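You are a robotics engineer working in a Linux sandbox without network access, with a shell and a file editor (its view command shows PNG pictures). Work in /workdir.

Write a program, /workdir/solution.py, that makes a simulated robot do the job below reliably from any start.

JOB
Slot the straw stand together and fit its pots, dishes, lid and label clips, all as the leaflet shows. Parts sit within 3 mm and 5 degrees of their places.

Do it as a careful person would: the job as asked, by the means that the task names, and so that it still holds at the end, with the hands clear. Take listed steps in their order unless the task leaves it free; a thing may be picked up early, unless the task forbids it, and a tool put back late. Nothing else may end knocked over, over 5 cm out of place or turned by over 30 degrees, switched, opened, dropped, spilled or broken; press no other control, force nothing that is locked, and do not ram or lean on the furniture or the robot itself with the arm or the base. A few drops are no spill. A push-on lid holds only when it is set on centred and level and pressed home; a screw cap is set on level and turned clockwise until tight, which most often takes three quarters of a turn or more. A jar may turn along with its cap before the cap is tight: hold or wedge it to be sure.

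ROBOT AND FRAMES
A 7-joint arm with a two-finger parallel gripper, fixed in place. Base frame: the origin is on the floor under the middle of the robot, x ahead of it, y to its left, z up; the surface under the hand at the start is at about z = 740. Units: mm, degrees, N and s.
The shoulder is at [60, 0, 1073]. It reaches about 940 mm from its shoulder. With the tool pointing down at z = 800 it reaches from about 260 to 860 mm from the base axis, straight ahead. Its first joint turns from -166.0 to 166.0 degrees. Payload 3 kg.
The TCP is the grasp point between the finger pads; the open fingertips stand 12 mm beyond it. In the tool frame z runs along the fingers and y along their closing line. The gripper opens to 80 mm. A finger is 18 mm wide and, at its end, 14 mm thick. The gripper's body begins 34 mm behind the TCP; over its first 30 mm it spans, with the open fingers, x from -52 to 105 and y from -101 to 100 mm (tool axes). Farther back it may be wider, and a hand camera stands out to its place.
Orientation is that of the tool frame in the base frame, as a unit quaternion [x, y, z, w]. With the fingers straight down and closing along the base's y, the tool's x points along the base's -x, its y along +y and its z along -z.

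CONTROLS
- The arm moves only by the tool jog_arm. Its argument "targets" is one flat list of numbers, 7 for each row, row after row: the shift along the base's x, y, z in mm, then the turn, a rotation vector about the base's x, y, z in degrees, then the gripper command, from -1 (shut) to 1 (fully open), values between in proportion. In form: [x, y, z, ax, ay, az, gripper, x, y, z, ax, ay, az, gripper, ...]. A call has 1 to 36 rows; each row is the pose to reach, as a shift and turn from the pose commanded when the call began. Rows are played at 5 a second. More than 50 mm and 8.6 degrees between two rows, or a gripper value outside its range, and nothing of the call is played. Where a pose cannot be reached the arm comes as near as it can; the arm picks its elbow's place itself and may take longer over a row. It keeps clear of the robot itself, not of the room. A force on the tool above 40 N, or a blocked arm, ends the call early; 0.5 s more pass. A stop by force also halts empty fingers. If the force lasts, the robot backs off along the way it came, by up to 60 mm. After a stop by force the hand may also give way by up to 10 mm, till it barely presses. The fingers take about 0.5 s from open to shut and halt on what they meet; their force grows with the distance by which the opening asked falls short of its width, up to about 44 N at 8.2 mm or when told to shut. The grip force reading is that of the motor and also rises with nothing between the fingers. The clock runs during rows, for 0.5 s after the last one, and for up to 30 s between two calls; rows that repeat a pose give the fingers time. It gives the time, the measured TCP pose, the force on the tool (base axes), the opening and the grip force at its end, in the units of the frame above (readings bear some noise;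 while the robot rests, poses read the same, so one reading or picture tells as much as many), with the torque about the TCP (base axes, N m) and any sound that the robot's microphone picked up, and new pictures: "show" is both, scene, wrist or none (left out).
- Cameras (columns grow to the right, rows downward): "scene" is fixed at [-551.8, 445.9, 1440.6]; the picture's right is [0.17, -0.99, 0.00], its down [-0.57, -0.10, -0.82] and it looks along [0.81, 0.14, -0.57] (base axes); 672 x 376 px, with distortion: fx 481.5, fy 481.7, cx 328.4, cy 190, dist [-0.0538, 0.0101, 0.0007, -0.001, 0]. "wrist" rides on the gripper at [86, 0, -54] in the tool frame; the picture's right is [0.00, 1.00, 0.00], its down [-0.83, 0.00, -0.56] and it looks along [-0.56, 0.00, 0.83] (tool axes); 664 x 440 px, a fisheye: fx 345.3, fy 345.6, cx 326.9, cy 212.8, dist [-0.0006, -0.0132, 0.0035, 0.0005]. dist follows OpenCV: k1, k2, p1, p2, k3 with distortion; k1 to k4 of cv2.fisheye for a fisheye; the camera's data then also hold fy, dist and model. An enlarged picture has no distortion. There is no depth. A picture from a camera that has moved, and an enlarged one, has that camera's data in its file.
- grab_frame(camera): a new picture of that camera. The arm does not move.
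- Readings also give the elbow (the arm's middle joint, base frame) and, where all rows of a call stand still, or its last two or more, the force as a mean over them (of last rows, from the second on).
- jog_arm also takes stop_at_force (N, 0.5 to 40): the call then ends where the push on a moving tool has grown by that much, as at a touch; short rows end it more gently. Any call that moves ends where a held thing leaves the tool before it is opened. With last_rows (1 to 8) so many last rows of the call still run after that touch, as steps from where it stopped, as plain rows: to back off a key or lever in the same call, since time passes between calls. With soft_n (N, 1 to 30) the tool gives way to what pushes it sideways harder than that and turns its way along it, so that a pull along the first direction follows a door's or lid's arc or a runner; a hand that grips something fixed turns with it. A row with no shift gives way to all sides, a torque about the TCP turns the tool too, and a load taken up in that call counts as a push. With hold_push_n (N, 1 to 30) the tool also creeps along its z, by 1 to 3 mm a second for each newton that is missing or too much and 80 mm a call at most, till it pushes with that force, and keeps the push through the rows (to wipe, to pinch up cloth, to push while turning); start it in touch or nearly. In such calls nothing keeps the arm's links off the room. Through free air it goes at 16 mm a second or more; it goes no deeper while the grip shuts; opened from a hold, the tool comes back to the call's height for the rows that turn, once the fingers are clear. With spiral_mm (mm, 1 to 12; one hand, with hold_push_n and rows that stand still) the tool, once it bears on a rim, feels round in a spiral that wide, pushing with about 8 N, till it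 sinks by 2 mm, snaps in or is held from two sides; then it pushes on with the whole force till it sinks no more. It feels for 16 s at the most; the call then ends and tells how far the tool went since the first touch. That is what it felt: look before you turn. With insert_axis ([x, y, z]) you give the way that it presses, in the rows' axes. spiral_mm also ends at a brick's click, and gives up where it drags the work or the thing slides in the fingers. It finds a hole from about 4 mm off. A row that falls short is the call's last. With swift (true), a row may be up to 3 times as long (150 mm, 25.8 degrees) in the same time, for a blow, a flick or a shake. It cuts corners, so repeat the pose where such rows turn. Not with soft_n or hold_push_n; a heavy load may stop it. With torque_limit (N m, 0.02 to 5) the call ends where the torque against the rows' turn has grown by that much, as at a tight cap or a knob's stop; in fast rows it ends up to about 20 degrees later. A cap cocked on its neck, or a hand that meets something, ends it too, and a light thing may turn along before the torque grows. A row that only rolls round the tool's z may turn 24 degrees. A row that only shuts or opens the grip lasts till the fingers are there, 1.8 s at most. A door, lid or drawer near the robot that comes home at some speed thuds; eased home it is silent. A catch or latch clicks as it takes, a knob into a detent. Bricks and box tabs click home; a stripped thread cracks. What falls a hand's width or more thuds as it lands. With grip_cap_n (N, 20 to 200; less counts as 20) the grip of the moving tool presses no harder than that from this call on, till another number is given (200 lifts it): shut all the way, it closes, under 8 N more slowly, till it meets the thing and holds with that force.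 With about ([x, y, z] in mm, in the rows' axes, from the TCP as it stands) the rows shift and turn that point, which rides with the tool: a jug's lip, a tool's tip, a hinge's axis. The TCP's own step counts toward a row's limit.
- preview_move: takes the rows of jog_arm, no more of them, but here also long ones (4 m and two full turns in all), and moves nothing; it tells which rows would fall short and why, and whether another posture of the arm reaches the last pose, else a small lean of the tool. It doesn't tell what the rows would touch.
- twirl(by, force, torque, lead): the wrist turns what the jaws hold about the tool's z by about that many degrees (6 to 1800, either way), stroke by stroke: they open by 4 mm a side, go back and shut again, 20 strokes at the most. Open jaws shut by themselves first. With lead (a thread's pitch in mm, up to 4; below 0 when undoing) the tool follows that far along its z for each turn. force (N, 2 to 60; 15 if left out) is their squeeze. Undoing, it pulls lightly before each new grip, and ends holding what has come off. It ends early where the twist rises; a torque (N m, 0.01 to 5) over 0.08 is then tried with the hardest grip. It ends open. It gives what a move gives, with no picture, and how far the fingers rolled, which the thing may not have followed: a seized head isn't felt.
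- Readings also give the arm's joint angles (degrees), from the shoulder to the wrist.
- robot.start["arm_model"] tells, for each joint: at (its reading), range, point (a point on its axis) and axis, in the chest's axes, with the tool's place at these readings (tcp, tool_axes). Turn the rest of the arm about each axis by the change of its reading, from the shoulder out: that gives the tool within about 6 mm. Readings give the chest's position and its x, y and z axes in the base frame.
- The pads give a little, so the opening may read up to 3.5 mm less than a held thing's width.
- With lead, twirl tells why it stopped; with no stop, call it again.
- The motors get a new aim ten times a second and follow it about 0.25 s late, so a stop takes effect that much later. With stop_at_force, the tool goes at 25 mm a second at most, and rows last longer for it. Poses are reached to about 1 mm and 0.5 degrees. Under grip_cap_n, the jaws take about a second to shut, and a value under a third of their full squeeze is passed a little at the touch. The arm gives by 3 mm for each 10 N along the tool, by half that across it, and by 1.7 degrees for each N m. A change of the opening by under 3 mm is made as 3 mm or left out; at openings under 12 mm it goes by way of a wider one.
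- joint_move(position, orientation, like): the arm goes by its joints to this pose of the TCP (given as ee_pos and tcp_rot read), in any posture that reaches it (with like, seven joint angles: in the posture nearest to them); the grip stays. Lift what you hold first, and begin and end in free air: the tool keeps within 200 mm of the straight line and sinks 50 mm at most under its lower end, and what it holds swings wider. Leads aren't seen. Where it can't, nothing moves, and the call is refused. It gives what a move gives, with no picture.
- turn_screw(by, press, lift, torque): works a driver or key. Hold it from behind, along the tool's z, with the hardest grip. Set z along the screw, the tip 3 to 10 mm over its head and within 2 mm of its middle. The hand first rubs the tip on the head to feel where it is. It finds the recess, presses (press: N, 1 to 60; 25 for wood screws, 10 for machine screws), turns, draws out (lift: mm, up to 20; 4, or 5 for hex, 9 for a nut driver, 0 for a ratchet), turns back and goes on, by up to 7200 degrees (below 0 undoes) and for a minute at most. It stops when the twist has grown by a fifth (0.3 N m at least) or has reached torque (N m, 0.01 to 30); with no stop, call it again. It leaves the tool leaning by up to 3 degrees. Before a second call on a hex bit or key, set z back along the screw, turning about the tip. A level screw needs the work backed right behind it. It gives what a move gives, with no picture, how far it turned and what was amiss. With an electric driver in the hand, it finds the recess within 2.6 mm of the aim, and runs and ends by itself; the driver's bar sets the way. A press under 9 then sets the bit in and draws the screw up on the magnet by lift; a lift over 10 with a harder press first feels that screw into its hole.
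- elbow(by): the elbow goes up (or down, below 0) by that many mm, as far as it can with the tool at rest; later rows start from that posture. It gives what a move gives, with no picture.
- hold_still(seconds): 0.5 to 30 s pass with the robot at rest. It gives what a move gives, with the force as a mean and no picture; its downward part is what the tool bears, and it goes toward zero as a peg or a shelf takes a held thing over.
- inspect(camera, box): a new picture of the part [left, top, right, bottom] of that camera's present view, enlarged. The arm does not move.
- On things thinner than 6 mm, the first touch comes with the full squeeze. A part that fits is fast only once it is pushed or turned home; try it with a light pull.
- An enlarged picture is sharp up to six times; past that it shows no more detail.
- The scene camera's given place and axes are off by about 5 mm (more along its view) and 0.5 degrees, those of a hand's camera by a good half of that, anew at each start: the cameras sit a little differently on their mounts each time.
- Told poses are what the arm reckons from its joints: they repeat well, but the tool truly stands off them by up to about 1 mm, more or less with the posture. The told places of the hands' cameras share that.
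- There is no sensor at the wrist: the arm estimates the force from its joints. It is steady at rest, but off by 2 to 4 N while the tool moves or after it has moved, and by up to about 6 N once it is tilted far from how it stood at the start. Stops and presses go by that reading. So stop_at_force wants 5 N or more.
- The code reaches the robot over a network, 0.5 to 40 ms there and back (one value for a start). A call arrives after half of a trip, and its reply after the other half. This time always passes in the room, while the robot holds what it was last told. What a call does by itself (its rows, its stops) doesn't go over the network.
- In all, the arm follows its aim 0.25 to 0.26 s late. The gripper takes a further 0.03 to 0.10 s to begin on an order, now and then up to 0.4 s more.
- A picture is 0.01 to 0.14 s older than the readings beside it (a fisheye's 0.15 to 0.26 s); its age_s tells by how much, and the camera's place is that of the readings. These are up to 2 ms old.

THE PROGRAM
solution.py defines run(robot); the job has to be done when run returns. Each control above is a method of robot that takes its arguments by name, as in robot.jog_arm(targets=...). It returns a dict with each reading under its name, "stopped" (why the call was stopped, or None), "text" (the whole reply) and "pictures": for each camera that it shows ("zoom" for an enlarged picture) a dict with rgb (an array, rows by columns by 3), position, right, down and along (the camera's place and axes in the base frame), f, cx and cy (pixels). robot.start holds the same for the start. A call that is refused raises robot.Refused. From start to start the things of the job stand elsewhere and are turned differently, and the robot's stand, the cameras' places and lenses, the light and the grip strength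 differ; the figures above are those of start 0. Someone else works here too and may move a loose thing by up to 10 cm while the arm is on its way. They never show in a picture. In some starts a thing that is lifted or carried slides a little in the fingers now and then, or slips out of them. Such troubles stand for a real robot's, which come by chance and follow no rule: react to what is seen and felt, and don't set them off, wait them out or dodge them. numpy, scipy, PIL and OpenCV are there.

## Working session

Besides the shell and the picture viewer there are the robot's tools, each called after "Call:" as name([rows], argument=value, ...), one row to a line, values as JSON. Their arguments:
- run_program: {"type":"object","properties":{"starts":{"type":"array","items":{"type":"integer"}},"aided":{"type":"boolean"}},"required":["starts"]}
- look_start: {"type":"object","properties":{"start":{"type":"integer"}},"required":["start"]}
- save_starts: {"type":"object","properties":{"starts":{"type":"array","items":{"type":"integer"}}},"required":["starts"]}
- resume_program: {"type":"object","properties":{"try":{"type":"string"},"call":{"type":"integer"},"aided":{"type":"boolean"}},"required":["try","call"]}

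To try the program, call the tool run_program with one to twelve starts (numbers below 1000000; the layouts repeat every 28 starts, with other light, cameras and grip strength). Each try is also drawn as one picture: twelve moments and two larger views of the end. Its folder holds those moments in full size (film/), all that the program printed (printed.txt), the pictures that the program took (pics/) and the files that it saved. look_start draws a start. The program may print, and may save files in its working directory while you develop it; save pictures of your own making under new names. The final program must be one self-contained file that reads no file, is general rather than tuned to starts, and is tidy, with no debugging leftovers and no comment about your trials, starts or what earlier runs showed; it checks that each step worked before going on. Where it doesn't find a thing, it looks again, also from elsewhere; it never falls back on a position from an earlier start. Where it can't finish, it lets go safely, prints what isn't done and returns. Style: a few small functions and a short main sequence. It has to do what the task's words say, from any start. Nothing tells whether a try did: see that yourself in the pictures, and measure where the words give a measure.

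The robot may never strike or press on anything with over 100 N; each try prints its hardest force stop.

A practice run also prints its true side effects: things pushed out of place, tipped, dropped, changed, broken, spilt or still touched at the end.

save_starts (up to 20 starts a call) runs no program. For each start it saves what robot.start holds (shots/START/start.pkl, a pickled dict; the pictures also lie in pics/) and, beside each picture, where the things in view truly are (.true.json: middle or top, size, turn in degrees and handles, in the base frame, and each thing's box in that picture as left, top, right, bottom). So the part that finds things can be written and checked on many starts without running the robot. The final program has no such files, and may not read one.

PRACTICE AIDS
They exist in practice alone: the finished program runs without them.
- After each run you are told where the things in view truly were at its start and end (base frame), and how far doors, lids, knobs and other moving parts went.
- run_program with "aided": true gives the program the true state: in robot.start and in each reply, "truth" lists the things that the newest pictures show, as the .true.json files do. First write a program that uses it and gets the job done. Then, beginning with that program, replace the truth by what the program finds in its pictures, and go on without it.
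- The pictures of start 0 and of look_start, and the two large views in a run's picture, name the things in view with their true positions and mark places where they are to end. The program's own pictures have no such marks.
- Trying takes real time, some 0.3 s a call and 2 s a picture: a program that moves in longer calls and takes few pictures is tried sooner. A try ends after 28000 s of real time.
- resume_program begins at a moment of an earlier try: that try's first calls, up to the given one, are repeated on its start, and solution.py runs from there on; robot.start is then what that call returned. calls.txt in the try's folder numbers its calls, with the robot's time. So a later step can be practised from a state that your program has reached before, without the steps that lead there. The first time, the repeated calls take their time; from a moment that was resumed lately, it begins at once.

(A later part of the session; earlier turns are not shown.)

```bash
cd /workdir && cat src/b_vision.py src/c_search.py
```

```text
# ---------------------------------------------------------------- pictures and model fitting

LENS = frame(86.2, 0, -54.1) @ frame(pitch=-34.2) @ frame(yaw=90)  # the wrist camera in the tool's frame
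COLOURS = {  # a stretch of (log red/green, log green/blue), counted from the table's, and its width
    "wood": ((0.10, 0.18), (0.23, 0.43), 0.06), "brown": ((0.20, 0.17), (0.45, 0.55), 0.06),
    "yellow": ((0.18, 0.60), (0.45, 2.60), 0.14), "green": ((-0.25, 0.15), (-1.60, 1.10), 0.16),
    "white": ((0.00, 0.02), (0.04, 0.08), 0.06), "black": ((0.00, -0.06), (0.03, 0.02), 0.08)}


class Thing:
    """A shape with a pose, which is relative to its parent: another thing, or the room."""

    def __init__(self, name, shape=None, colour=None, pose=None, parent=None):
        self.name, self.shape, self.colour, self.pose, self.parent = name, shape, colour, pose, parent

    def world(self, view=None):
        if self is HAND and view:
            return view.hand
        return self.parent.world(view) @ self.pose if self.parent else self.pose

    def attach(self, parent):
        self.pose, self.parent = inv(parent.world()) @ self.world() if parent else self.world(), parent

    def rides_on(self, other):
        return self is other or bool(self.parent and self.parent.rides_on(other))


HAND = Thing("hand", pose=np.eye(4))
CAMERA = Thing("camera", pose=LENS, parent=HAND)


class View:
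    """A picture of the wrist camera, with the hand's pose and shape at that moment."""
    cast = np.zeros(2)

    def __init__(self, picture, gap):
        told = np.eye(4)
        told[:3] = np.array([picture[key] for key in ("right", "down", "along", "position")]).T
        self.hand, self.fingers = told @ inv(LENS), hand_shape(round(gap))
        self.focal = np.array([picture["f"], picture.get("fy", picture["f"])])
        self.centre = np.array([picture["cx"], picture["cy"]])
        self.fisheye = picture["dist"] if picture.get("model") == "fisheye" else None
        self.rgb = cv2.GaussianBlur(picture["rgb"].astype(np.float32), (0, 0), 0.8)

    def project(self, points):
        """Pixels of points given in the camera's frame."""
        if self.fisheye is None:
            return self.centre + self.focal * points[..., :2] / np.maximum(points[..., 2:], 1e-3)
        side = np.hypot(points[..., :1], points[..., 1:2]) + 1e-9
        angle = np.arctan2(side, points[..., 2:])
        bent = angle * np.polyval([*self.fisheye[::-1], 1], angle ** 2)
        return self.centre + self.focal * points[..., :2] * bent / side

    def placing(self, thing):
        """The thing's pose in the camera's frame."""
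        return inv(CAMERA.world(self)) @ thing.world(self)

    def inside(self, pixels, margin=3):
        height, width = self.rgb.shape[:2]
        return (pixels >= margin).all(-1) & (pixels < (width - margin, height - margin)).all(-1)

    def shows(self, placings, shape, margin=20):
        """Whether the middle of a shape, so placed, is in the part of the picture that the hand leaves free."""
        pixels = self.project(apply(placings, shape.middle[None]))[..., 0, :]
        return self.inside(pixels, margin) & (pixels[..., 1] < self.project(np.array([0, 0.4, 1]))[1] - margin)

    def hidden(self, points, things):
        """Which points, given in the camera's frame, lie behind the hand or one of the things."""
        hidden = np.zeros(len(points), bool)
        for shape, thing in [(self.fingers, HAND)] + [(t.shape, t) for t in things]:
            back = inv(self.placing(thing))
            hidden |= shape.hides(back[:3, 3], apply(back, points))
        return hidden


def sample(image, pixels):
    flat = pixels.astype(np.float32).reshape(len(pixels), -1, 2)
    found = cv2.remap(image, flat, None, cv2.INTER_LINEAR)
    return found.reshape(*pixels.shape[:-1], -1)


def chroma(rgb):
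    return -np.diff(np.log(rgb + 3))


def likeness(rgb, colour):
    """From 0 to 1, how much the pixels are of this colour."""
    start, end, width = COLOURS[colour]
    offset, stretch = chroma(rgb) - View.cast - start, np.subtract(end, start)
    offset -= np.clip(offset @ stretch / (stretch @ stretch), 0, 1)[..., None] * stretch
    return 1 / (1 + (norm(offset, axis=-1) / width) ** 4)


def visible_edges(view, thing, things):
    """The thing's edges that the view should show, in the thing's frame."""
    placing = view.placing(thing)
    edges = thing.shape.seen_from(inv(placing)[:3, 3])
    edges = edges[view.inside(view.project(apply(placing, edges[:, 0])), 6)]
    return edges[~view.hidden(apply(placing, edges[:, 0] + edges[:, 2] / 2), [t for t in things if t is not thing])]


class Trace:
    """The picture's edges, up to span pixels to either side of each point of a thing's edges."""

    def __init__(self, view, thing, edges, span):
        self.view, self.thing, self.points = view, thing, edges[:, 0]
        placing = view.placing(thing)
        seen, along, out = apply(placing, edges[:, 0]), rotate(placing, edges[:, 1]), rotate(placing, edges[:, 2])
        self.outline, self.pixels = out.any(1), view.project(seen)
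        tangents = unit(view.project(seen + along) - self.pixels)
        across = view.project(seen + np.where(self.outline[:, None], out, unit(np.cross(seen, along)))) - self.pixels
        scale = (across * tangents[:, ::-1] * (1, -1)).sum(1, keepdims=True)
        self.normals, self.scale = tangents[:, ::-1] * (1, -1) * np.sign(scale), abs(scale[:, 0])
        steps = np.arange(-span - 3, span + 4)
        lines = self.pixels[:, None] + steps[:, None] * self.normals[:, None]
        profile = np.mean([sample(view.rgb, lines + k * tangents[:, None]) for k in (-2, 0, 2)], 0)
        slope = norm(np.gradient(profile, axis=1), axis=2) / (profile.mean(2) + 25)
        left, here, right = slope[:, 2:-4], slope[:, 3:-3], slope[:, 4:-2]
        alike = likeness(profile, thing.colour)
        inner, outer = np.maximum(alike[:, :-6], alike[:, 1:-5]), alike[:, 6:]
        colour = np.where(self.outline[:, None], 0.15 + 0.85 * inner * (1 - 0.4 * outer), 0.15 + 0.35 * inner)
        self.strength = (here >= left) * (here > right) * (here > 0.012) * here / (here + 0.03) * colour
        self.offsets = steps[3:-3] + 0.5 * (left - right) / np.minimum(left - 2 * here + right, -1e-9)

    def shifts(self):
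        """How many pixels each point has moved across its edge since the trace was taken."""
        pixels = self.view.project(apply(self.view.placing(self.thing), self.points))
        return ((pixels - self.pixels) * self.normals).sum(1)


def survey_edges(shown, views, things, span, place, size):
    """Traces the edges of the shown things, and finds how they move with each of the size steps of place."""
    edges = [(view, thing, visible_edges(view, thing, things)) for view in views for thing in shown]
    traces = [Trace(*edge, span) for edge in edges if len(edge[2])]
    if not traces:
        raise Lost(shown[0], f"the {shown[0].name} is out of sight")
    slopes = []
    for step in 0.01 * np.eye(size + 1, size):
        place(step)
        slopes.append(np.concatenate([trace.shifts() for trace in traces]) / 0.01)
    return [np.transpose(slopes[:-1])] + [np.concatenate([getattr(trace, name) for trace in traces])
                                          for name in ("scale", "outline", "strength", "offsets")]


def fit(shown, freedom, views, things, reaches=(2, 1, 0.5, 0.4)):
    """Adjusts poses until the edges of the shown things lie on the nearest ones in the views.

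    freedom maps a thing to (pivot, spread): it may shift and turn about the pivot, a frame of
    its own, by about spread. Returns the share of the expected outline that was seen."""
    starts, steps = {thing: thing.pose for thing in freedom}, np.zeros(6 * len(freedom))

    def place(change):
        for (thing, (pivot, spread)), step in zip(freedom.items(), (steps + change).reshape(-1, 6)):
            thing.pose = starts[thing] @ pivot @ nudge(step * spread) @ inv(pivot)

    for reach in reaches:
        slopes, scale, outline, strength, offsets = survey_edges(shown, views, things, int(6 + 8 * reach), place, len(steps))
        merit = strength * np.exp(-0.5 * (offsets / np.maximum(reach * scale, 1.5)[:, None]) ** 2)
        found, target = merit.max(1) > 0.04, offsets[np.arange(len(merit)), merit.argmax(1)]
        noise, change = np.hypot(0.15 * scale, 0.4), np.zeros_like(steps)
        for _ in range(6):
            miss = (slopes @ change - target) / np.maximum(0.6 * reach * scale, 1.5 * noise)
            weighted = slopes.T * found * (0.4 + 0.6 * outline) / (3 * noise * (1 + miss ** 2)) ** 2
            change = np.linalg.solve(weighted @ slopes + np.eye(len(steps)), weighted @ target - steps)
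        place(change)
        steps += change
    return float((found * outline * (abs(slopes @ change - target) < 3 * noise)).sum() / max(outline.sum(), 20))


def leap(shown, thing, pivot, spread, views, things):
    """Tries many poses of a thing within spread; takes one, and says so, if clearly more edges bear it out."""
    start, span = thing.pose, 60

    def place(step):
        thing.pose = start @ pivot @ nudge(step * spread) @ inv(pivot)

    slopes, scale, _, strength, _ = survey_edges(shown, views, things, span, place, 6)
    some = slice(None, None, len(scale) // 500 + 1)
    slopes, scale, strength = slopes[some], scale[some], strength[some]
    trials = RANDOM.normal(size=(3000, 6)) * RANDOM.uniform(0.2, 1.3, (3000, 1))
    for width, count in ((1.2, 40), (0.8, 20), (0.5, 10), (0.35, 5), (0.35, 1)):
        sigma, support = np.maximum(width * scale, 1.2)[:, None], np.zeros_like(strength)
        for k in range(-12, 13):
            support = np.maximum(support, np.roll(strength, k, 1) * np.exp(-0.5 * (k / sigma) ** 2))
        support[:, [0, -1]] = 0
        index = np.clip(np.rint(trials @ slopes.T) + span, 0, 2 * span).astype(int)
        merit = support[np.arange(len(scale)), index].sum(1) - 0.3 * norm(trials, axis=1)
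        best = trials[np.argsort(-merit)[:count]]
        scatter = inv((slopes / sigma).T @ (slopes / sigma) * 12 / len(scale) + 10 * np.eye(6))
        trials = np.vstack([best, np.repeat(best, 800 // count, 0) + RANDOM.multivariate_normal(np.zeros(6), scatter, 800)])
    gain = merit.max() - support[:, span].sum()
    LEAPS.append((round(gain, 1), round(support[:, span].sum()), (best[0] * spread).round(1)))  #DBG
    better = gain > 1.5 + 0.025 * merit.max()
    place(best[0] * better)
    return better


def refit(shown, thing, pivot, play, view, things):
    """Fits a thing near its pose, and farther off where the picture asks for that."""
    spread, roam = play
    for _ in range(3):
        share = fit(shown, {thing: (pivot, spread)}, [view], things)
        if not leap(shown, thing, pivot, roam, [view], things):
            break
    return share


LEAPS = []  #DBG


# ---------------------------------------------------------------- searching for things

@lru_cache(maxsize=None)
def sketch(shape, direction):
    """Eighty points of the outline as it is seen from about this direction."""
    edges = shape.seen_from(shape.middle + 350 * unit(np.array(direction) + 0.05))
    edges = edges[edges[:, 2].any(1)]
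    return edges[np.linspace(0, len(edges) - 1, 80).astype(int)]


def evidence(view, colours, known, blur):
    """A map of the edges that border these colours (as doubled angles), without the known things."""
    slopes = [cv2.Sobel(np.log(view.rgb + 20), cv2.CV_32F, *order) / 8 for order in ((1, 0), (0, 1))]
    doubled = ((slopes[0] + 1j * slopes[1]) ** 2).sum(2)
    alike = np.max([likeness(view.rgb, colour) for colour in colours], 0).astype(np.float32)
    free = np.ones_like(alike)
    for thing in known:
        if view.shows(view.placing(thing), thing.shape, -60):
            hull = cv2.convexHull(view.project(apply(view.placing(thing), thing.shape.edges[:, 0])).astype(np.int32))
            cv2.fillConvexPoly(free, hull, 0)
    doubled *= cv2.dilate(alike, np.ones((5, 5))) * cv2.erode(free, np.ones((5, 5))) / (abs(doubled) + 0.03 ** 2)
    edges = cv2.GaussianBlur(np.dstack([doubled.real, doubled.imag, abs(doubled)]).astype(np.float32), (0, 0), blur)
    return np.dstack([edges, cv2.GaussianBlur(alike * free, (0, 0), 1)])


def scores(shape, poses, maps):
    """How well the shape at each of the poses lies on the edges in the maps of the views."""
    total, count = np.zeros(len(poses)), np.zeros(len(poses))
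    for view, image in maps.items():
        placings = inv(CAMERA.world(view)) @ poses
        chosen = np.flatnonzero(view.shows(placings, shape))
        count[chosen] += 1
        for some in np.array_split(chosen, len(chosen) // 2000 + 1) if len(chosen) else ():
            placing = placings[some]
            eyes = np.round(4 * unit(inv(placing)[:, :3, 3] - shape.middle))
            directions, index = np.unique(eyes, axis=0, return_inverse=True)
            point, along, out = np.moveaxis(np.array([sketch(shape, tuple(d)) for d in directions])[index.ravel()], 2, 0)
            pixels, ahead, within = (view.project(apply(placing, p)) for p in (point, point + along, point - 3 * out))
            x, y = np.moveaxis(unit(ahead - pixels), 2, 0)
            found = sample(image, pixels)
            edge = found[..., 0] * (y * y - x * x) - found[..., 1] * 2 * x * y
            total[some] += edge.mean(1) * (0.3 + sample(image, within)[..., 3].mean(1))
    return total / (count + 0.3)


def climb(shape, poses, maps, pivot, spread):
    """Improves each of the poses by ever smaller random steps about the pivot."""
    for size in 0.75 ** np.arange(8):
        steps = RANDOM.normal(size=(len(poses), 40, 6)) * spread * size * (np.arange(40) > 0)[:, None]
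        trials = poses[:, None] @ pivot @ nudge(steps) @ inv(pivot)
        merit = scores(shape, trials.reshape(-1, 4, 4), maps).reshape(len(poses), -1)
        poses = trials[np.arange(len(poses)), merit.argmax(1)]
    return poses[np.argsort(-merit.max(1))]


def distinct(shape, poses, count):
    """The first poses that put the shape at different places."""
    kept = []
    while len(poses) and len(kept) < count:
        kept.append(poses[0])
        shift = norm(apply(poses, shape.corners[::4]) - apply(poses[0], shape.corners[::4]), axis=2)
        poses = poses[shift.mean(1) > 12]
    return np.array(kept)


def candidates(shape, colours, restings, spots, yaws, views, known):
    """Likely poses, the best first, of a shape that rests in one of these ways at one of the spots."""
    rough, fine = ({view: evidence(view, colours, known, blur) for view in views} for blur in (3.0, 1.2))
    places = nudge(np.c_[spots, np.full(len(spots), TABLE_Z), np.zeros((len(spots), 3))])
    hints = np.full((len(views), len(spots)), np.inf)
    for hint, (view, image) in zip(hints, rough.items()):
        placings = inv(CAMERA.world(view)) @ places @ restings[0]
        pixels = view.project(apply(placings, shape.middle[None]))
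        busy = sample(cv2.blur(image[..., 2], (int(shape.radius),) * 2), pixels)[:, 0, 0]
        hint[view.shows(placings, shape)] = busy[view.shows(placings, shape)]
    places = places[np.argsort(-np.nan_to_num(hints.min(0), posinf=0))[:1200]]
    found = []
    for resting in restings:
        turns = np.array([frame(yaw=yaw) @ resting for yaw in np.arange(*yaws, np.clip(700 / shape.radius, 4, 14))])
        poses = (places[:, None] @ turns).reshape(-1, 4, 4)
        poses = distinct(shape, poses[np.argsort(-scores(shape, poses, rough))[:1500]], 16)
        found.append(climb(shape, poses, fine, inv(resting), (4, 4, 0, 0, 0, 250 / shape.radius)))
    poses = np.vstack(found)
    poses = distinct(shape, poses[np.argsort(-scores(shape, poses, fine))], 4)
    return poses, scores(shape, poses, fine)
```

```bash
cd /workdir && cat src/d_arm.py src/e_plan.py
```

```text
# ---------------------------------------------------------------- the arm

SHOULDER = np.array([60.0, 0.0, 1073.0])
DOWN = frame(pitch=180)


def raised(pose, height):
    return frame(z=height) @ pose


def to_polar(pose):
    """Radius, bearing and height of the tool, its turn from the bearing, and two angles of lean."""
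    offset = pose[:3, 3] - SHOULDER
    _, _, sine, cosine = Rotation.from_matrix((pose @ DOWN)[:3, :3]).as_quat()
    yaw = np.degrees(2 * np.arctan2(sine, cosine))
    lean = difference(DOWN, frame(yaw=-yaw) @ pose)[3:5]
    return np.r_[norm(offset[:2]), heading(offset), pose[2, 3], (yaw - heading(offset) + 135) % 360 - 135, lean]


def from_polar(radius, bearing, height, turn, lean_x=0.0, lean_y=0.0):
    place = frame(*SHOULDER[:2], height, bearing) @ frame(radius, yaw=turn)
    return place @ nudge([0, 0, 0, lean_x, lean_y, 0]) @ DOWN


def wrist_of(pose):
    """Where the wrist is, seen from the shoulder; the arm stretches to 719 mm."""
    tool, outward = pose[:3, 2], unit((pose[:3, 3] - SHOULDER) * (1, 1, 0))
    return pose[:3, 3] - SHOULDER - 207 * tool - 88 * unit(outward - (outward @ tool) * tool)


def within_reach(pose):
    """Whether the arm gets the tool there with its elbow up and its wrist clear of its limits."""
    wrist, tool, outward = wrist_of(pose), pose[:3, 2], unit((pose[:3, 3] - SHOULDER) * (1, 1, 0))
    stretch = norm(wrist)
    forearm = np.arcsin(wrist[2] / stretch) - np.arccos(min((stretch ** 2 + 47500) / (786 * stretch), 1)) - 0.21
    bend = np.degrees(forearm - np.arctan2(tool[2], tool @ outward))
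    return 250 < stretch < 717 and bend > -15 and -100 < to_polar(pose)[3] < 190


def drawn_in(pose):
    """The pose, brought as much nearer as the arm's length asks."""
    excess = max(norm(wrist_of(pose)) - 717, 0)
    return frame(*-excess * unit((pose[:3, 3] - SHOULDER) * (1, 1, 0))) @ pose


def leg(start, end):
    """Poses on a way round the arm's base from one polar place to another, with a halt at the end."""
    change = end - start
    length = norm([change[0], change[2], np.radians(change[1]) * max(start[0], end[0])])
    turn = abs(change[1] + change[3]) + norm(change[4:])
    count = int(max(length / 40, turn / 7.5)) + 1
    return [drawn_in(from_polar(*(start + change * min(k / count, 1)))) for k in range(1, count + 2)]


def straight(start, goal, step):
    """Poses on the straight way from start to goal, with a halt at the end."""
    change, pivot = difference(start, goal), frame(*start[:3, 3])
    count = int(max(norm(change[:3]) / step, norm(change[3:]) / 5)) + 1
    return [pivot @ nudge(change * min(k / count, 1)) @ inv(pivot) @ start for k in range(1, count + 2)]


class Arm:
    """Moves the hand and takes pictures; HAND.pose follows it."""

    def __init__(self, robot):
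        self.robot, self.opening, self.moved = robot, 80.0, False
        self.bias = np.eye(4)
        self.read(robot.start)
        self.wide = self.view(robot.start["pictures"]["wrist"])

    def read(self, reply):
        self.reply, self.gap = reply, reply["finger_gap"]
        self.told = frame(*reply["ee_pos"])
        self.told[:3, :3] = Rotation.from_quat(reply["tcp_rot"]).as_matrix()
        HAND.pose = self.told @ self.bias

    def view(self, picture):
        view = View(picture, self.gap)
        self.bias, HAND.pose = inv(self.told) @ view.hand, view.hand
        return view

    def look(self, points=None):
        """The wrist camera's whole picture, or an enlarged one of these points."""
        if self.moved:
            self.moved = False
            self.read(self.robot.hold_still(seconds=0.5))
        if points is None:
            return self.view(self.robot.grab_frame(camera="wrist")["pictures"]["wrist"])
        size = np.array(self.wide.rgb.shape[1::-1]) * (1, 0.85)
        pixels = np.clip(self.wide.project(apply(inv(CAMERA.world()), points)), 0, size)
        half = np.clip(np.ptp(pixels, axis=0).max() / 2 + 25, 60, size[1] / 2)
        middle = np.clip((pixels.min(0) + pixels.max(0)) / 2, half, size - half)
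        corners = [int(value) for value in (*(middle - half), *(middle + half))]
        return self.view(self.robot.inspect(camera="wrist", box=corners)["pictures"]["zoom"])

    def follow(self, poses, **options):
        """Moves through the poses; tells why the move was stopped, if it was."""
        self.moved = True
        for first in range(0, len(poses), 22):
            rows = [[*difference(HAND.pose, pose), self.opening / 40 - 1] for pose in poses[first:first + 22]]
            self.read(self.robot.jog_arm(targets=np.ravel(rows).tolist(), **options))
            if self.reply["stopped"]:
                return self.reply["stopped"]
        return None

    def move(self, poses, **options):
        """Moves through the poses, where nothing should be in the way."""
        stopped = self.follow(poses, **options)
        if stopped:
            raise Mishap(stopped)

    def feel(self, poses, force):
        """Moves through the poses until something pushes back with this force."""
        stopped = self.follow(poses, stop_at_force=force)
        if stopped and "force" not in stopped:
            raise Mishap(stopped)

    def line(self, goal, step=25.0, **options):
        self.move(straight(HAND.pose, goal, step), **options)

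    def lift(self, height):
        self.line(drawn_in(raised(HAND.pose, height)), 10)

    def travel(self, goal, floor):
        """Goes up till the tool is at floor or higher, across, and down to the goal."""
        stops = [to_polar(HAND.pose), to_polar(goal)]
        stops[1:1] = [np.r_[stop[:2], max(stop[2], floor), stop[3:]] for stop in stops]
        if abs(stops[0][1] - stops[-1][1]) > 12 or abs(stops[0][3] - stops[-1][3]) > 25:
            stops[2:2] = [np.r_[np.clip(stop[0], 480, 640), stop[1:4], np.clip(stop[4:], -20, 20)] for stop in stops[1:3]]
        self.move([pose for start, end in zip(stops, stops[1:]) if norm(end - start) > 0.5 for pose in leg(start, end)])

    def grip(self, opening):
        """Drives the fingers to this opening, on the spot."""
        self.opening = float(np.clip(opening, 0, 80))
        self.follow([HAND.pose] * 3)


# ---------------------------------------------------------------- the parts and how to hold them

Grip = namedtuple("Grip", "cost pose width squeeze")  # the tool in the part's frame; squeeze < 0 spreads
Plan = namedtuple("Plan", "cost grip goal drop")      # the part is let go by drop above its goal
NO_PLAN = Plan(np.inf, None, None, 0)
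WRIST = Shape([box((-85, 85), (-85, 85), (-80, 80))], spacing=10.0)


def grips(spots, closing, width, squeeze=12.0, sides=(0, 180)):
    """Grips at the spots (x, y, z, cost) that lean about the closing line; side 180 has the camera at +x."""
    return [Grip(cost + (lean / 15) ** 2 / 2 + abs(lean) / 20, frame(x, y, z, closing + side, lean) @ DOWN, width, squeeze)
            for x, y, z, cost in spots for side in sides for lean in range(-50, 51, 5)]


def panel_grips():
    """These, and those of the boards, let the camera see the part's near end."""
    return (grips([(18, 0, 73, 0), (24, 0, 79, 0.5), (36, 0, 84, 1.5)], 0, 8, sides=[180])
            + grips([(-26, 0, 61, 4), (12, 0, 73, 3)], 0, 8, sides=[0]))


def board_grips(height):
    spots = [(x, 0, height - depth, (x - 40) / 10 + cost) for x in (40, 55, 70) for depth, cost in ((8, 0), (3, 1), (0, 2))]
    return grips(spots, 0, 8, sides=[180]) + grips(np.array(spots) * (-1, 1, 1, 1), 0, 8, sides=[0])


def tub_grips(width, height, wall=3):
    sides = [(x, side * (width - wall) / 2, height - 5, 3 + abs(x) / 10) for side in (1, -1) for x in (0, 18, -18)]
    ends = [(side * (37 - wall / 2), y, height + rise, cost) for side in (1, -1)
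            for y, rise, cost in ((0, -5, 4), (3.5, 3.5, 6), (-3.5, 3.5, 6))]
    inside = [(0, 0, height + rise, cost) for rise, cost in ((-1, 0), (2, 0.5))]
    outside = [(x, 0, height - 10, 2 + abs(x) / 10) for x in (0, 18, -18)]
    lengthwise = [(0, y, height - 6, 8) for y in (0, 6, -6)]
    return (grips(inside, 90, 40, -9) + grips(outside, 0, width) + grips(lengthwise, 90, 74)
            + grips(sides, 0, wall) + grips(ends, 90, wall))


def lid_grips():
    return [grip for closing in range(0, 180, 30)
            for grip in grips([(0, 0, z, abs(closing - 90) / 60 + z / 2 - 13) for z in (26, 28)], closing, 17.4)]


def clip_grips():
    return grips([(x, 0, 28, abs(x) / 8) for x in (0, 16, -16)], 0, 14.6)


class Part(Thing):
    """A part of the stand. Its seat is its place on the base, into which it slides by entry mm."""

    def __init__(self, name, shape, colour, ways, seat, entry, press=0.0):
        super().__init__(name, shape, colour)
        self.grips, self.seat, self.entry, self.press = sorted(ways, key=lambda grip: grip.cost), seat, entry, press
        self.flips = [np.eye(4)] + [frame(yaw=180)] * (name != "panel")
        self.drops = (0, 20, 26) if name == "medium board" else (0,)


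def make_parts():
    """The parts in the leaflet's order. On the base, x is to the right and y to the back."""
    panel, pot, dish = panel_shape(), tub_shape(52, 100, 7.8, 1.2), tub_shape(36, 46, 5.5, 0.6)
    boards = (("tall", 120, 45.5, 54), ("medium", 66, 33.5, -8), ("low", 36, 18.5, -54))
    sides = (("green", -42), ("yellow", 42))
    return ([Part("panel", panel, "brown", panel_grips(), frame(x, 0, 8, 90), 10) for x in (0, -84, 84)]
            + [Part(f"{size} board", board_shape(height, slot), "wood", board_grips(height), frame(0, y, 18), top - 10)
               for (size, height, slot, y), top in zip(boards, (100, 76, 46))]
            + [Part(f"{colour} pot", pot, colour, tub_grips(52, 100), frame(x, 23, 18), 120) for colour, x in sides]
            + [Part("dish", dish, "white", tub_grips(36, 46), frame(x, -31, 18), 66) for _, x in sides]
            + [Part("lid", lid_shape(), "brown", lid_grips(), frame(-42, -31, 56), 28, press=20)]
            + [Part(f"{colour} clip", clip_shape(), colour, clip_grips(), frame(x, 54, 126), 12, press=15) for colour, x in sides])


def opening_for(grip):
    return min(grip.width + grip.squeeze, 80)


def clearance(shape, pose, others):
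    """How far a shape at this pose stays from the table and the other (shape, pose) pairs, up to 10 mm."""
    points = apply(pose, shape.edges[:, 0])
    least = min(points[:, 2].min() - TABLE_Z, 10)
    for other, place in others:
        local = apply(inv(place), points)
        near = ((local > other.corners.min(0) - 10) & (local < other.corners.max(0) + 10)).all(1)
        if near.any():
            back = apply(inv(pose) @ place, other.edges[:, 0])
            least = min(least, other.distance(local[near]).min(), shape.distance(back).min())
    return least


def hand_cost(part, grip, pose, others, rise=25):
    """The cost of having the open hand round the part at this pose; infinite where it can't be."""
    tool = pose @ grip.pose
    if not (within_reach(tool) and within_reach(raised(tool, rise))):
        return np.inf
    if clearance(WRIST, frame(*SHOULDER + wrist_of(tool), to_polar(tool)[1]), others) < 0:
        return np.inf
    room = clearance(hand_shape(opening_for(grip), True), tool, [(part.shape, pose)] + others)
    if grip.squeeze < 0:
        room = min(room, clearance(hand_shape(grip.width + 2), tool, others) + 1)
    return max(4.5 - room, 0) / 2 + max(norm(wrist_of(tool)) - 700, 0) / 5 if room > 1.8 else np.inf


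def plan_move(part, start, goals, others, drops=(0,)):
    """The best way to take the part from start to one of the goals in one grip; its cost is infinite if there is none."""
    best = NO_PLAN
    for grip in part.grips:
        if grip.cost >= best.cost:
            break
        cost = grip.cost + hand_cost(part, grip, start, others)
        for drop, goal in product(drops, goals):
            if cost + drop / 5 < best.cost:
                total = cost + drop / 5 + hand_cost(part, grip, raised(goal, drop), others, part.entry + 8)
                if total < best.cost:
                    best = Plan(total, grip, goal, drop)
    return best
```

```bash
cd /workdir && cat src/f_bench.py
```

```text
# ---------------------------------------------------------------- keeping track of the things

UPRIGHT = [np.eye(4)]
ON_TABLE = (np.eye(4), (5, 5, 0.3, 0.05, 0.05, 5))
# How far a thing may be off its believed pose, as a rule and at the most:
STANDING = (2, 2, 0.3, 0.05, 0.05, 2), (5, 5, 0.1, 0.01, 0.01, 3)
HELD = (1, 0.4, 1, 0.5, 1, 0.5), (5, 0.7, 5, 0.5, 6, 0.5)
SEATED = (1.5, 1.5, 2, 1.5, 1.5, 1), (2, 2, 8, 2, 3, 1)
FOUND, SEEN = 0.3, 0.55  # the least score of a search, and the least share of an outline, that count


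def outline(*things):
    return np.vstack([apply(thing.world(), thing.shape.corners) for thing in things])


def middle_of(thing):
    return apply(thing.world(), thing.shape.middle[None])[0]


def level(thing):
    """A level frame at the thing's middle, in the thing's own frame."""
    return inv(thing.world()) @ frame(*middle_of(thing))


def spots_round(middle, radius, step=10):
    grid = np.mgrid[-radius:radius:step, -radius:radius:step].reshape(2, -1).T
    return middle[:2] + grid[norm(grid, axis=1) < radius]


def restings(shape):
    """The poses in which the shape can lie on a level top, with its middle over the origin."""
    hull, poses = ConvexHull(shape.corners), []
    for plane in np.unique(hull.equations.round(3), axis=0):
        face = shape.corners[abs(shape.corners @ plane[:3] + plane[3]) < 0.6]
        foot = shape.middle - (shape.middle @ plane[:3] + plane[3]) * plane[:3]
        pose = np.eye(4)
        pose[:3, :3] = Rotation.align_vectors([[0, 0, -1]], [plane[:3]])[0].as_matrix()
        pose[:3, 3] = -rotate(pose, foot)
        flat = apply(pose, face)[:, :2].astype(np.float32)
        if cv2.pointPolygonTest(cv2.convexHull(flat), (0, 0), True) > 3:
            poses.append(pose)
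    return poses


class Bench:
    """The arm, and what is known of the things on the table."""

    def __init__(self, robot):
        self.arm, self.parts, self.things = Arm(robot), make_parts(), []
        self.base = Thing("base", base_shape(), "wood")
        self.leaflet = Thing("leaflet", leaflet_shape(), "white")
        self.rests = [Thing(f"{kind} rest", rest_shape(), "black") for kind in ("panel", "board")]
        for k, part in enumerate(self.parts[:6]):
            part.parent, part.pose = self.rests[k // 3], frame(0, 52 - 52 * (k % 3), 8)
        scene = robot.start["pictures"]["scene"]
        eye, along = np.array(scene["position"]), np.array(scene["along"])
        self.bearing = heading(eye + along * (TABLE_Z - eye[2]) / along[2] - SHOULDER)

    def group(self, thing):
        return [thing] + [part for part in self.parts if part.parent is thing]

    def others(self, *things):
        return [(other.shape, other.world()) for other in self.things if other not in things]

    @contextmanager
    def foreseen(self, part, base_pose=None):
        """For planning: the table as it will be when it is this part's turn."""
        earlier = self.parts[:self.parts.index(part)]
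        before = [(thing, thing.pose, thing.parent) for thing in [self.base] + earlier]
        self.base.pose = self.base.pose if base_pose is None else base_pose
        for other in earlier:
            other.pose, other.parent = other.seat, self.base
        yield
        for thing, pose, parent in before:
            thing.pose, thing.parent = pose, parent

    def floor(self, goal):
        """The tool's height from which on the hand and its load pass over everything."""
        held = [part for part in self.parts if part.parent is HAND]
        top = outline(*(thing for thing in self.things if thing not in held + [self.leaflet]))[:, 2].max()
        load = np.vstack([hand_shape(80, True).corners] + [apply(part.pose, part.shape.corners) for part in held])
        return max(top, TABLE_Z + 100) + 25 - min(rotate(pose, load)[:, 2].min() for pose in (HAND.pose, goal))

    def travel(self, goal):
        self.arm.travel(goal, self.floor(goal))

    def sweep(self, radius, shift):
        """Pictures of the whole table, and spots all over it."""
        views = []
        for bearing in self.bearing + shift + np.arange(-48, 49, 16):
            self.arm.travel(from_polar(radius, bearing, 1110, 90, -12, 24), 1050)
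            views.append(self.arm.look())
        spots = spots_round(SHOULDER, 1150)
        offsets = spots - SHOULDER[:2]
        return views, spots[(norm(offsets, axis=1) > 300) & (abs(heading(offsets.T) - self.bearing) < 62)]

    def search(self, thing, views, spots, ways=UPRIGHT, least=FOUND):
        """Looks for a thing together with what stands on it; tells whether it was found."""
        group = self.group(thing)
        shown = [member for member in group if member not in self.rests] or group
        shape = merged(*((t.shape, tuple((np.eye(4) if t is thing else t.pose).ravel())) for t in shown))
        known = [other for other in self.things if other not in group]
        reach, yaws = (1150, self.bearing + np.array([-50, 50])) if thing is self.leaflet else (960, (0, 360))
        spots = spots[norm(spots - SHOULDER[:2], axis=1) < reach]
        poses, merits = candidates(shape, {member.colour for member in shown}, ways, spots, yaws, views, known)
        log("search", thing.name, merits.round(2), to_polar(poses[0])[:3].round(), round(heading(poses[0][:, 0]) - self.bearing))  #DBG
        if merits[0] < least:
            return False
        thing.pose, thing.parent, self.things = poses[0], None, known + group
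        return True

    def find(self, things, views, spots):
        """Finds each of the things, from elsewhere where these views don't show it."""
        for thing in things:
            places = [(540, -3), (660, 13)]
            while not self.search(thing, views, spots, least=0.15 if thing is self.leaflet else FOUND):
                if not places:
                    raise Mishap(f"the {thing.name} is not to be seen")
                views, spots = self.sweep(*places.pop())

    def calibrate(self):
        """Finds how the camera sits on the hand, from pictures of the base from all sides."""
        radius, bearing = to_polar(self.base.world())[:2]
        views = []
        for height, turn in ((1000, 180), (900, 180), (900, 90), (900, 0), (900, -90)):
            self.travel(from_polar(min(radius, 760), bearing, height, turn))
            views.append(self.arm.look(outline(self.base)))
        freedom = {self.base: ON_TABLE, CAMERA: (np.eye(4), (3, 3, 3, 0.4, 0.4, 0.4))}
        share = fit([self.base], freedom, views, self.things, (8, 6, 5, 4, 3, 2, 1.2, 0.8, 0.5, 0.4, 0.4))
        note("calibrated", share, difference(LENS, CAMERA.pose), views[2], [self.base], self)  #DBG
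        return share > 0.7

    def survey(self):
        """Finds all things, and calibrates the camera on the way."""
        for radius, shift in ((600, 5), (560, 13), (640, -3)):
            CAMERA.pose, self.things = LENS, []
            views, spots = self.sweep(radius, shift)
            View.cast = chroma(np.median(np.vstack([view.rgb[20:280, 200:460] for view in views]), (0, 1)))
            self.find([*self.rests[::-1], self.base], views, spots)
            if self.calibrate():
                self.find([*self.rests, *self.parts[6:8], *self.parts[10:], self.leaflet, *self.parts[8:10]], views, spots)
                self.area = cv2.convexHull(outline(self.base, *self.rests, *self.parts)[:, :2].astype(np.float32))
                return
        raise Mishap("the base is not to be seen clearly")

    def look_at(self, thing, tool):
        """Brings the camera over the thing, with the hand turned like this tool pose."""
        slant = rotate(tool, np.array([-0.4, 0, 0.92]))
        pose = frame(*middle_of(thing) - (tool @ LENS)[:3, 3]) @ tool
        distance = max(2.5 * thing.shape.radius, 170, (pose[2, 3] - self.floor(tool)) / slant[2])
        self.arm.opening = 80
        self.travel(frame(*-distance * slant) @ pose)

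    def settle(self, thing, views):
        """Roughly fits a thing that lies on the table, with what it carries."""
        return fit(self.group(thing), {thing: (level(thing), (5, 5, 0.1, 0.05, 0.05, 5))}, views, self.things, (5, 3, 2, 1.2))

    def refresh(self, view):
        """Follows up the things in view, in case one has been moved."""
        for thing in [t for t in self.things if not t.parent and t is not self.leaflet]:
            if view.shows(view.placing(thing), thing.shape, 30) and len(visible_edges(view, thing, self.things)) > 40:
                before = thing.pose
                share = self.settle(thing, [view])
                log("refresh", thing.name, round(share, 2), difference(before, thing.pose)[[0, 1, 5]])  #DBG
                if share < SEEN:
                    found = self.search(thing, [view], spots_round(before[:3, 3], 130))
                    if not found or self.settle(thing, [view]) < max(share + 0.15, SEEN):
                        thing.pose = before
                    log("refreshed", thing.name, difference(before, thing.pose)[[0, 1, 5]])  #DBG

    def hunt(self, thing, near, wide):
        """Looks for a thing that is not where it was, however it lies: near a point, or on the whole table."""
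        if not any(part.parent is HAND for part in self.parts):
            self.arm.opening = 80
        radius, bearing = to_polar(frame(*near))[:2]
        views, spots = [], spots_round(near, 200)
        for turn, lean in ((0, 10), (90, 20), (180, 10)):
            self.travel(from_polar(np.clip(radius, 450, 760), bearing, 990, turn, 0, lean))
            views.append(self.arm.look())
        if wide:
            more, spots = self.sweep(600, RANDOM.uniform(-3, 13))
            views += more
        ways = restings(thing.shape) if thing in self.parts else UPRIGHT
        return self.search(thing, views, spots, ways + [frame(z=8)] * (thing in self.parts[:6]))

    def measure(self, part):
        """Measures from close by where a loose part stands."""
        view, before = self.arm.look(outline(part)), part.pose
        share = refit([part], part, level(part), STANDING, view, self.things)
        note("measured", share, difference(before, part.pose), view, [part], self)  #DBG
        if share < SEEN:
            part.pose = before
            raise Lost(part, "it is not where it was")

    def find_stand(self, view, without=None):
        """Measures where the stand is."""
        before = self.base.pose
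        self.base.pose = frame(*before[:2, 3], TABLE_Z, heading(before[:, 0]))
        shown = [member for member in self.group(self.base) if member is not without]
        share = refit(shown, self.base, np.eye(4), STANDING, view, self.things)
        note("stand", share, difference(before, self.base.pose)[[0, 1, 2, 5]], view, self.group(self.base), self)  #DBG
        if share < SEEN:
            self.base.pose = before
            raise Lost(self.base, "the stand is not where it was")

    def sight(self, part, *others):
        """Measures how the part sits in the hand, in a picture that also shows the others."""
        view, before = self.arm.look(outline(part, *others)), part.pose
        share = refit([part], part, inv(part.pose), HELD, view, self.things)
        note("in hand", share, difference(before, part.pose), view, [part], self)  #DBG
        if share < 0.4:
            raise Lost(part, "it is not in the hand")
        return view

    def check(self, part, seat):
        """Measures how a part sits in the stand, and makes sure that it is home."""
        tools = [self.base.world() @ frame(yaw=yaw) @ DOWN for yaw in (55, 125)]
        self.look_at(part, min(tools, key=lambda tool: abs(to_polar(tool)[3] - 45)))
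        view, middle = self.arm.look(outline(part, self.base)), frame(*part.shape.middle)
        self.find_stand(view, part)
        share = refit([part], part, np.eye(4), SEATED, view, self.things)
        off = difference(seat @ middle, part.pose @ middle)
        note("checked", share, off, view, [part], self)  #DBG
        if share < SEEN:
            raise Lost(part, "it is not in its place")
        if norm(off[:3]) > 2.4 or norm(off[3:]) > 4:
            raise Mishap("it is not home")
        part.pose = seat
```

```bash
cd /workdir && cat src/g_work.py; cat tools/dev.py
```

```text
# ---------------------------------------------------------------- the work

def plan_fitting(bench, part, start):
    """The best way to take the part from start into its seat in one grip."""
    goals = [bench.base.world() @ part.seat @ flip for flip in part.flips]
    return plan_move(part, start, goals, bench.others(part), part.drops)


def free_places(bench, part):
    """A few roomy places for the part, on the stretch of table where the things first stood."""
    spots = np.array([spot for spot in spots_round(SHOULDER, 800, 20) if cv2.pointPolygonTest(bench.area, tuple(spot), True) > 25])
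    taken = np.vstack([apply(pose, shape.edges[::4, 0])[:, :2] for shape, pose in bench.others(part)])
    room = cdist(spots, taken).min(1) - norm(part.shape.corners[:, :2], axis=1).max()
    merit = np.minimum(room, 80) - abs(norm(spots - SHOULDER[:2], axis=1) - 580) / 6 - 100 * (room < 15)
    places = []
    while len(places) < 3:
        places.append(frame(*spots[merit.argmax()], TABLE_Z))
        merit -= 200 * (norm(spots - places[-1][:2, 3], axis=1) < 80)
    return places


def plan_stopover(bench, part):
    """The best way to set the part down where it is easier to take on."""
    best = NO_PLAN
    for place in free_places(bench, part):
        goals = np.array([place @ frame(yaw=yaw) for yaw in range(0, 360, 30)])
        with bench.foreseen(part):
            onward = np.array([min(plan_fitting(bench, part, goal).cost, 100) for goal in goals])
        for most in onward.min() + 0.5, onward.min() + 4, 100:
            plan = plan_move(part, part.world(), goals[onward <= most], bench.others(part))
            best = min(best, plan._replace(cost=plan.cost + most), key=lambda plan: plan.cost)
        if best.cost < 100:
            break
    if not best.grip:
        raise Mishap("the hand can't get at it")
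    return best


def fitting_cost(bench, part, base_pose):
    """How hard it will be to fit the part with the base at this pose."""
    with bench.foreseen(part, base_pose):
        plan, seated = plan_fitting(bench, part, part.world()), base_pose @ part.seat
        return plan.cost if plan.grip else 15 if plan_fitting(bench, part, seated).grip else 60


def shut_in(bench, part):
    """Whether the stand will bar the way to the part by the time that it is its turn."""
    with bench.foreseen(part):
        return not plan_move(part, part.world(), [part.world()], bench.others(part)).grip


def arrange(bench):
    """Chooses which side of the base is the front; tells how far to draw the base in, if the arm is too short."""
    here, inward = bench.base.pose, frame(*-43 * unit((bench.base.pose[:3, 3] - SHOULDER) * (1, 1, 0)))
    options = [(0, np.eye(4))] + [(20 + abs(yaw) / 5, inv(here) @ inward @ here @ frame(yaw=yaw)) for yaw in (0, 15, -15)]
    best = np.inf, None, None
    for (extra, shift), flip in product(options, (frame(), frame(yaw=180))):
        others = bench.others(bench.base)
        if extra < best[0] - 25 and (not extra or clearance(bench.base.shape, raised(here @ shift, 5), others) > 4):
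            cost = extra + sum(fitting_cost(bench, part, here @ shift @ flip) for part in bench.parts)
            log("arrange", extra, round(cost, 1))  #DBG
            if cost < best[0]:
                best = cost, here @ flip, flip @ shift @ flip if extra else None
    _, bench.base.pose, shift = best
    return shift


def pick(bench, part, grip):
    """Grips the part and lifts it off."""
    arm = bench.arm
    arm.opening = opening_for(grip)
    bench.travel(raised(part.world() @ grip.pose, 35))
    bench.measure(part)
    tool = part.world() @ grip.pose
    arm.feel(straight(HAND.pose, raised(tool, 30), 8) + straight(raised(tool, 30), tool, 8), 10)
    if norm(difference(HAND.pose, tool)[:3]) > 2:
        state("short %s" % difference(HAND.pose, tool).round(1), arm)  #DBG
        arm.feel(straight(HAND.pose, tool, 4), 10)
    if norm(difference(HAND.pose, tool)[:3]) > 3:
        raise Mishap("the hand met something")
    arm.grip(grip.width - grip.squeeze)
    state("gripped", arm)  #DBG
    if abs(arm.gap - grip.width) > 4.5:
        arm.grip(opening_for(grip))
        raise Mishap("the fingers missed it")
    part.attach(HAND)
    bench.grip = grip
    arm.lift(25)


def release(bench, part, parent=None):
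    """Lets the part go and lifts the hand off it."""
    part.attach(parent)
    bench.arm.grip(opening_for(bench.grip))
    bench.arm.lift(35)


def set_down(bench, part, goal):
    """Stands the held part on the table."""
    bench.travel(raised(goal @ inv(part.pose), 25))
    bench.sight(part)
    tool = goal @ inv(part.pose)
    bench.arm.feel(straight(HAND.pose, raised(tool, 15), 5) + straight(raised(tool, 15), raised(tool, -8), 4), 8)
    state("set down %s" % difference(tool, HAND.pose).round(2), bench.arm)  #DBG
    release(bench, part)
    part.pose = goal


def put_aside(bench, part):
    """Stands the held part on the best free place that the present grip allows."""
    goals = [place @ frame(yaw=yaw) for place in free_places(bench, part) for yaw in range(0, 360, 30)]
    set_down(bench, part, min(goals, key=lambda goal: hand_cost(part, bench.grip, goal, bench.others(part))
                              + norm(difference(goal, part.world())) / 300))


def ways_in(part, drop):
    """Ways into a seat, as poses relative to it. A panel goes corner first and up to the groove's end."""
    if part.name == "panel":
        steps = ((-2.5, 16, 4.3), (-2.5, 1.5, 4.3), (1.7, 1.5, 4.3), (2.1, 1.5, 2), (2.1, 1.5, 0), (2.1, -6, 0))
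        return [[frame(end * (67 + along), 0, height, pitch=end * tip) @ frame(-67 * end) for along, height, tip in steps]
                for end in (1, -1)]
    if part.name == "lid":
        return [[frame(0, -2, 34), frame(0, -2, 16), frame(z=11), frame(z=-6)]]
    return [[frame(z=part.entry + 6), frame(z=drop + 5), frame(z=drop or -6)]]


def insert(bench, part, flip, drop):
    """Lines the held part up over its seat and lowers it in."""
    def tool_at(offset):
        return bench.base.world() @ part.seat @ offset @ flip @ inv(part.pose)

    def height():
        return HAND.pose[2, 3] - tool_at(frame(z=drop))[2, 3]

    arm = bench.arm
    way = min(ways_in(part, drop), key=lambda way: norm(wrist_of(tool_at(way[0]))))
    bench.travel(raised(tool_at(way[0]), max(bench.floor(tool_at(way[0])) - tool_at(way[0])[2, 3], 0)))
    bench.find_stand(bench.sight(part, bench.base))
    for attempt in (1, 2, 3):
        for _ in range(3):
            arm.line(tool_at(way[0]))
            bench.find_stand(bench.sight(part, bench.base))
            if norm(difference(HAND.pose, tool_at(way[0]))) < 1.5:
                break
        stops = [HAND.pose] + [tool_at(offset) for offset in way]
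        arm.feel([pose for start, end in zip(stops, stops[1:]) for pose in straight(start, end, 2.5 if end is stops[-1] else 4)], 10)
        state("lowered %s" % difference(tool_at(np.eye(4)), HAND.pose).round(2), arm)  #DBG
        if part.press and height() < part.entry - 2:
            arm.feel(straight(HAND.pose, tool_at(frame(z=-15)), 3), min(attempt * part.press, 38))
            state("pressed %s" % difference(tool_at(np.eye(4)), HAND.pose).round(2), arm)  #DBG
        if height() < 2.5:
            return
        arm.lift(tool_at(way[0])[2, 3] - HAND.pose[2, 3])
    raise Mishap("it does not go in")


def fetch(bench, part, planner):
    """Has a fresh look at the part and its neighbours, picks it up as planned, and returns the plan."""
    for _ in range(4):
        plan, before = planner(bench, part), part.world()
        bench.look_at(part, before @ plan.grip.pose)
        bench.refresh(bench.arm.look())
        if norm(difference(before, part.world())) < 10:
            log("==", part.name, planner.__name__, round(plan.cost, 1), plan.grip.width, to_polar(plan.grip.pose)[5].round(), plan.grip.pose[:3, 3], plan.drop, to_polar(part.world() @ plan.grip.pose).round(), to_polar(plan.goal @ plan.grip.pose).round())  #DBG
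            pick(bench, part, plan.grip)
            return plan
    raise Mishap("it does not stay put")


def plan_next(bench, part):
    plan = plan_fitting(bench, part, part.world())
    return plan if plan.grip else plan_stopover(bench, part)


def bring_in(bench, part):
    set_down(bench, part, fetch(bench, part, plan_stopover).goal)


def install(bench, part):
    """Takes one part to its seat, by way of a handier place if need be, and checks how it sits."""
    for _ in range(4):
        plan = fetch(bench, part, plan_next)
        offs = [norm(difference(bench.base.world() @ part.seat @ flip, plan.goal)) for flip in part.flips]
        if plan.goal[2, 3] > TABLE_Z + 4:
            break
        set_down(bench, part, plan.goal)
    else:
        raise Mishap("no grip takes it to its seat")
    flip = part.flips[np.argmin(offs)]
    insert(bench, part, flip, plan.drop)
    if bench.shift is not None:
        bench.arm.line(bench.base.pose @ bench.shift @ inv(bench.base.pose) @ HAND.pose, 4, stop_at_force=15)
        bench.base.pose, bench.shift = bench.base.pose @ bench.shift, None
    release(bench, part, bench.base)
    part.pose = part.seat @ flip
    bench.check(part, part.pose)


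def recover(bench, part, trouble, attempt):
    """Frees the hand after a mishap and finds again what was lost."""
    lost = trouble.thing if isinstance(trouble, Lost) else None
    if part.parent is HAND and (lost is part or abs(bench.arm.gap - bench.grip.width) > 4.5):
        lost = part
        part.attach(None)
    elif lost and lost.parent in bench.rests and attempt % 2 == 0:
        lost = lost.parent
    near = middle_of(lost or part)
    bench.arm.lift(max(bench.floor(HAND.pose) - HAND.pose[2, 3], 0))
    if lost:
        bench.hunt(lost, near, attempt > 1)
    if part.parent is HAND:
        put_aside(bench, part)


def persevere(step, bench, part):
    """Does a step with a part, and after a mishap recovers and tries again."""
    trouble = None
    for attempt in range(6):
        try:
            if trouble:
                recover(bench, part, trouble, attempt - 1)
            return step(bench, part)
        except Mishap as mishap:
            print(f"{part.name}: {mishap}")
            trouble = mishap
    raise Mishap(f"the {part.name} could not be placed")


def run(robot):
    bench = Bench(robot)
    done = []
    try:
        bench.survey()
        bench.shift = arrange(bench)
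        for part in bench.parts[6:]:
            if shut_in(bench, part):
                persevere(bring_in, bench, part)
        for part in bench.parts:
            persevere(install, bench, part)
            done.append(part)
    except (Mishap, robot.Refused) as trouble:
        print(f"Stopped: {trouble}. Not fitted:", ", ".join(part.name for part in bench.parts if part not in done))
    bench.arm.lift(1050 - HAND.pose[2, 3])


# ---- development aids
import pickle, time, traceback
np.set_printoptions(precision=2, suppress=True, linewidth=200)
COUNT, BENCH, STATES, SEEN_AT, CLOCK = [0], [], {}, {}, {}
def log(*words):
    print('    ', *words, flush=True)
def note(tag, share, change, view, shown, bench):
    print('  %3d %s %s %.2f %s t=%.0f' % (view.number, tag, shown[0].name, share, np.round(change, 2), bench.arm.reply['time_s']), flush=True)
    cv2.imwrite('d%03d_%s.jpg' % (view.number, tag.split()[0]), draw(view, shown, bench.things))
def state(tag, arm):
    r = arm.reply
    print('      ', tag, 'F', r['contact_force'], 'gap', r['finger_gap'], 'j', np.round(r['joint angles']).astype(int).tolist(), (r['stopped'] or '')[:18], flush=True)
class Proxy:
    def __init__(self, robot):
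        self.robot, self.start, self.Refused, self.calls = robot, robot.start, robot.Refused, 0
        self.truth(robot.start)
    def truth(self, r):
        held = [p for p in BENCH[0].parts if p.parent is HAND] if BENCH else []
        mine = {'cross panel': 'panel', 'sugar dish': 'dish', 'dish lid': 'lid', 'stand base': 'base'}
        for t in r.get('truth', []):
            name = mine.get(t['name'], ' '.join(t['name'].split()[::2]) if len(t['name'].split()) == 3 else t['name'])
            same = [x for x in BENCH[0].things if x.name == name and x.pose is not None] if BENCH else []
            if same and COUNT[0] > 12:
                x = min(same, key=lambda x: norm(middle_of(x) - t['centre'])); e = (t['centre'] - middle_of(x)) @ x.world()[:3, :3]
                tilt = np.degrees(np.arccos(min(x.world()[2, 2], 1)))
                if (norm(e) > (5 if x in held else 12) or abs(tilt - t['tilt']) > 2.5) and norm(SEEN_AT.get(x, 0) - np.r_[t['centre'], t['tilt']]) > 4:
                    SEEN_AT[x] = np.r_[t['centre'], t['tilt']]
                    print('   TRUTH', name, 'held' * (x in held), 'off', e.round(), 'at', t['centre'], 'yaw', t['yaw'], 'tilt', t['tilt'], 'believed', round(tilt), 'pic', COUNT[0] + 1)
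    def __getattr__(self, name):
        def call(**kw):
            t0 = time.time(); r = getattr(self.robot, name)(**kw); self.calls += 1
            CLOCK[name] = CLOCK.get(name, 0) + time.time() - t0
            extra = [l for l in r['text'].split('\n') if any(w in l for w in ('sound', 'heard', 'micro', 'click', 'thud'))]
            if extra or (r['stopped'] and 'changed by as much' not in r['stopped']): print('   EVENT call', self.calls, 't=%.0f' % r['time_s'], r['stopped'], extra, r['ee_pos'], 'gap', r['finger_gap'])
            if r['pictures']: self.truth(r); COUNT[0] += 1; self.last = r
            return r
        return call
_view, _init, _run = Arm.view, Bench.__init__, run
def view_hook(self, picture):
    v = _view(self, picture); v.number = COUNT[0]
    if BENCH:
        b = BENCH[0]; every = [b.base, b.leaflet] + b.rests + b.parts
        STATES[v.number] = dict(picture={k: x for k, x in picture.items() if k != 'rgb'}, gap=self.gap, camera=CAMERA.pose, cast=View.cast, hand=HAND.pose, call=self.robot.calls,
            things=[(t.pose, 'hand' if t.parent is HAND else every.index(t.parent) if t.parent else None, t in b.things) for t in every], truth=self.robot.last.get('truth'))
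    return v
def init_hook(self, robot):
    _init(self, robot); BENCH.append(self)
Arm.view, Bench.__init__ = view_hook, init_hook
def run(robot):
    t0 = time.time()
    try: _run(Proxy(robot))
    except Exception: print(traceback.format_exc())
    pickle.dump(STATES, open('states.pkl', 'wb'))
    print('real %.0f s' % (time.time() - t0), {k: round(v) for k, v in CLOCK.items()})
    print(' ' * 3000)
```

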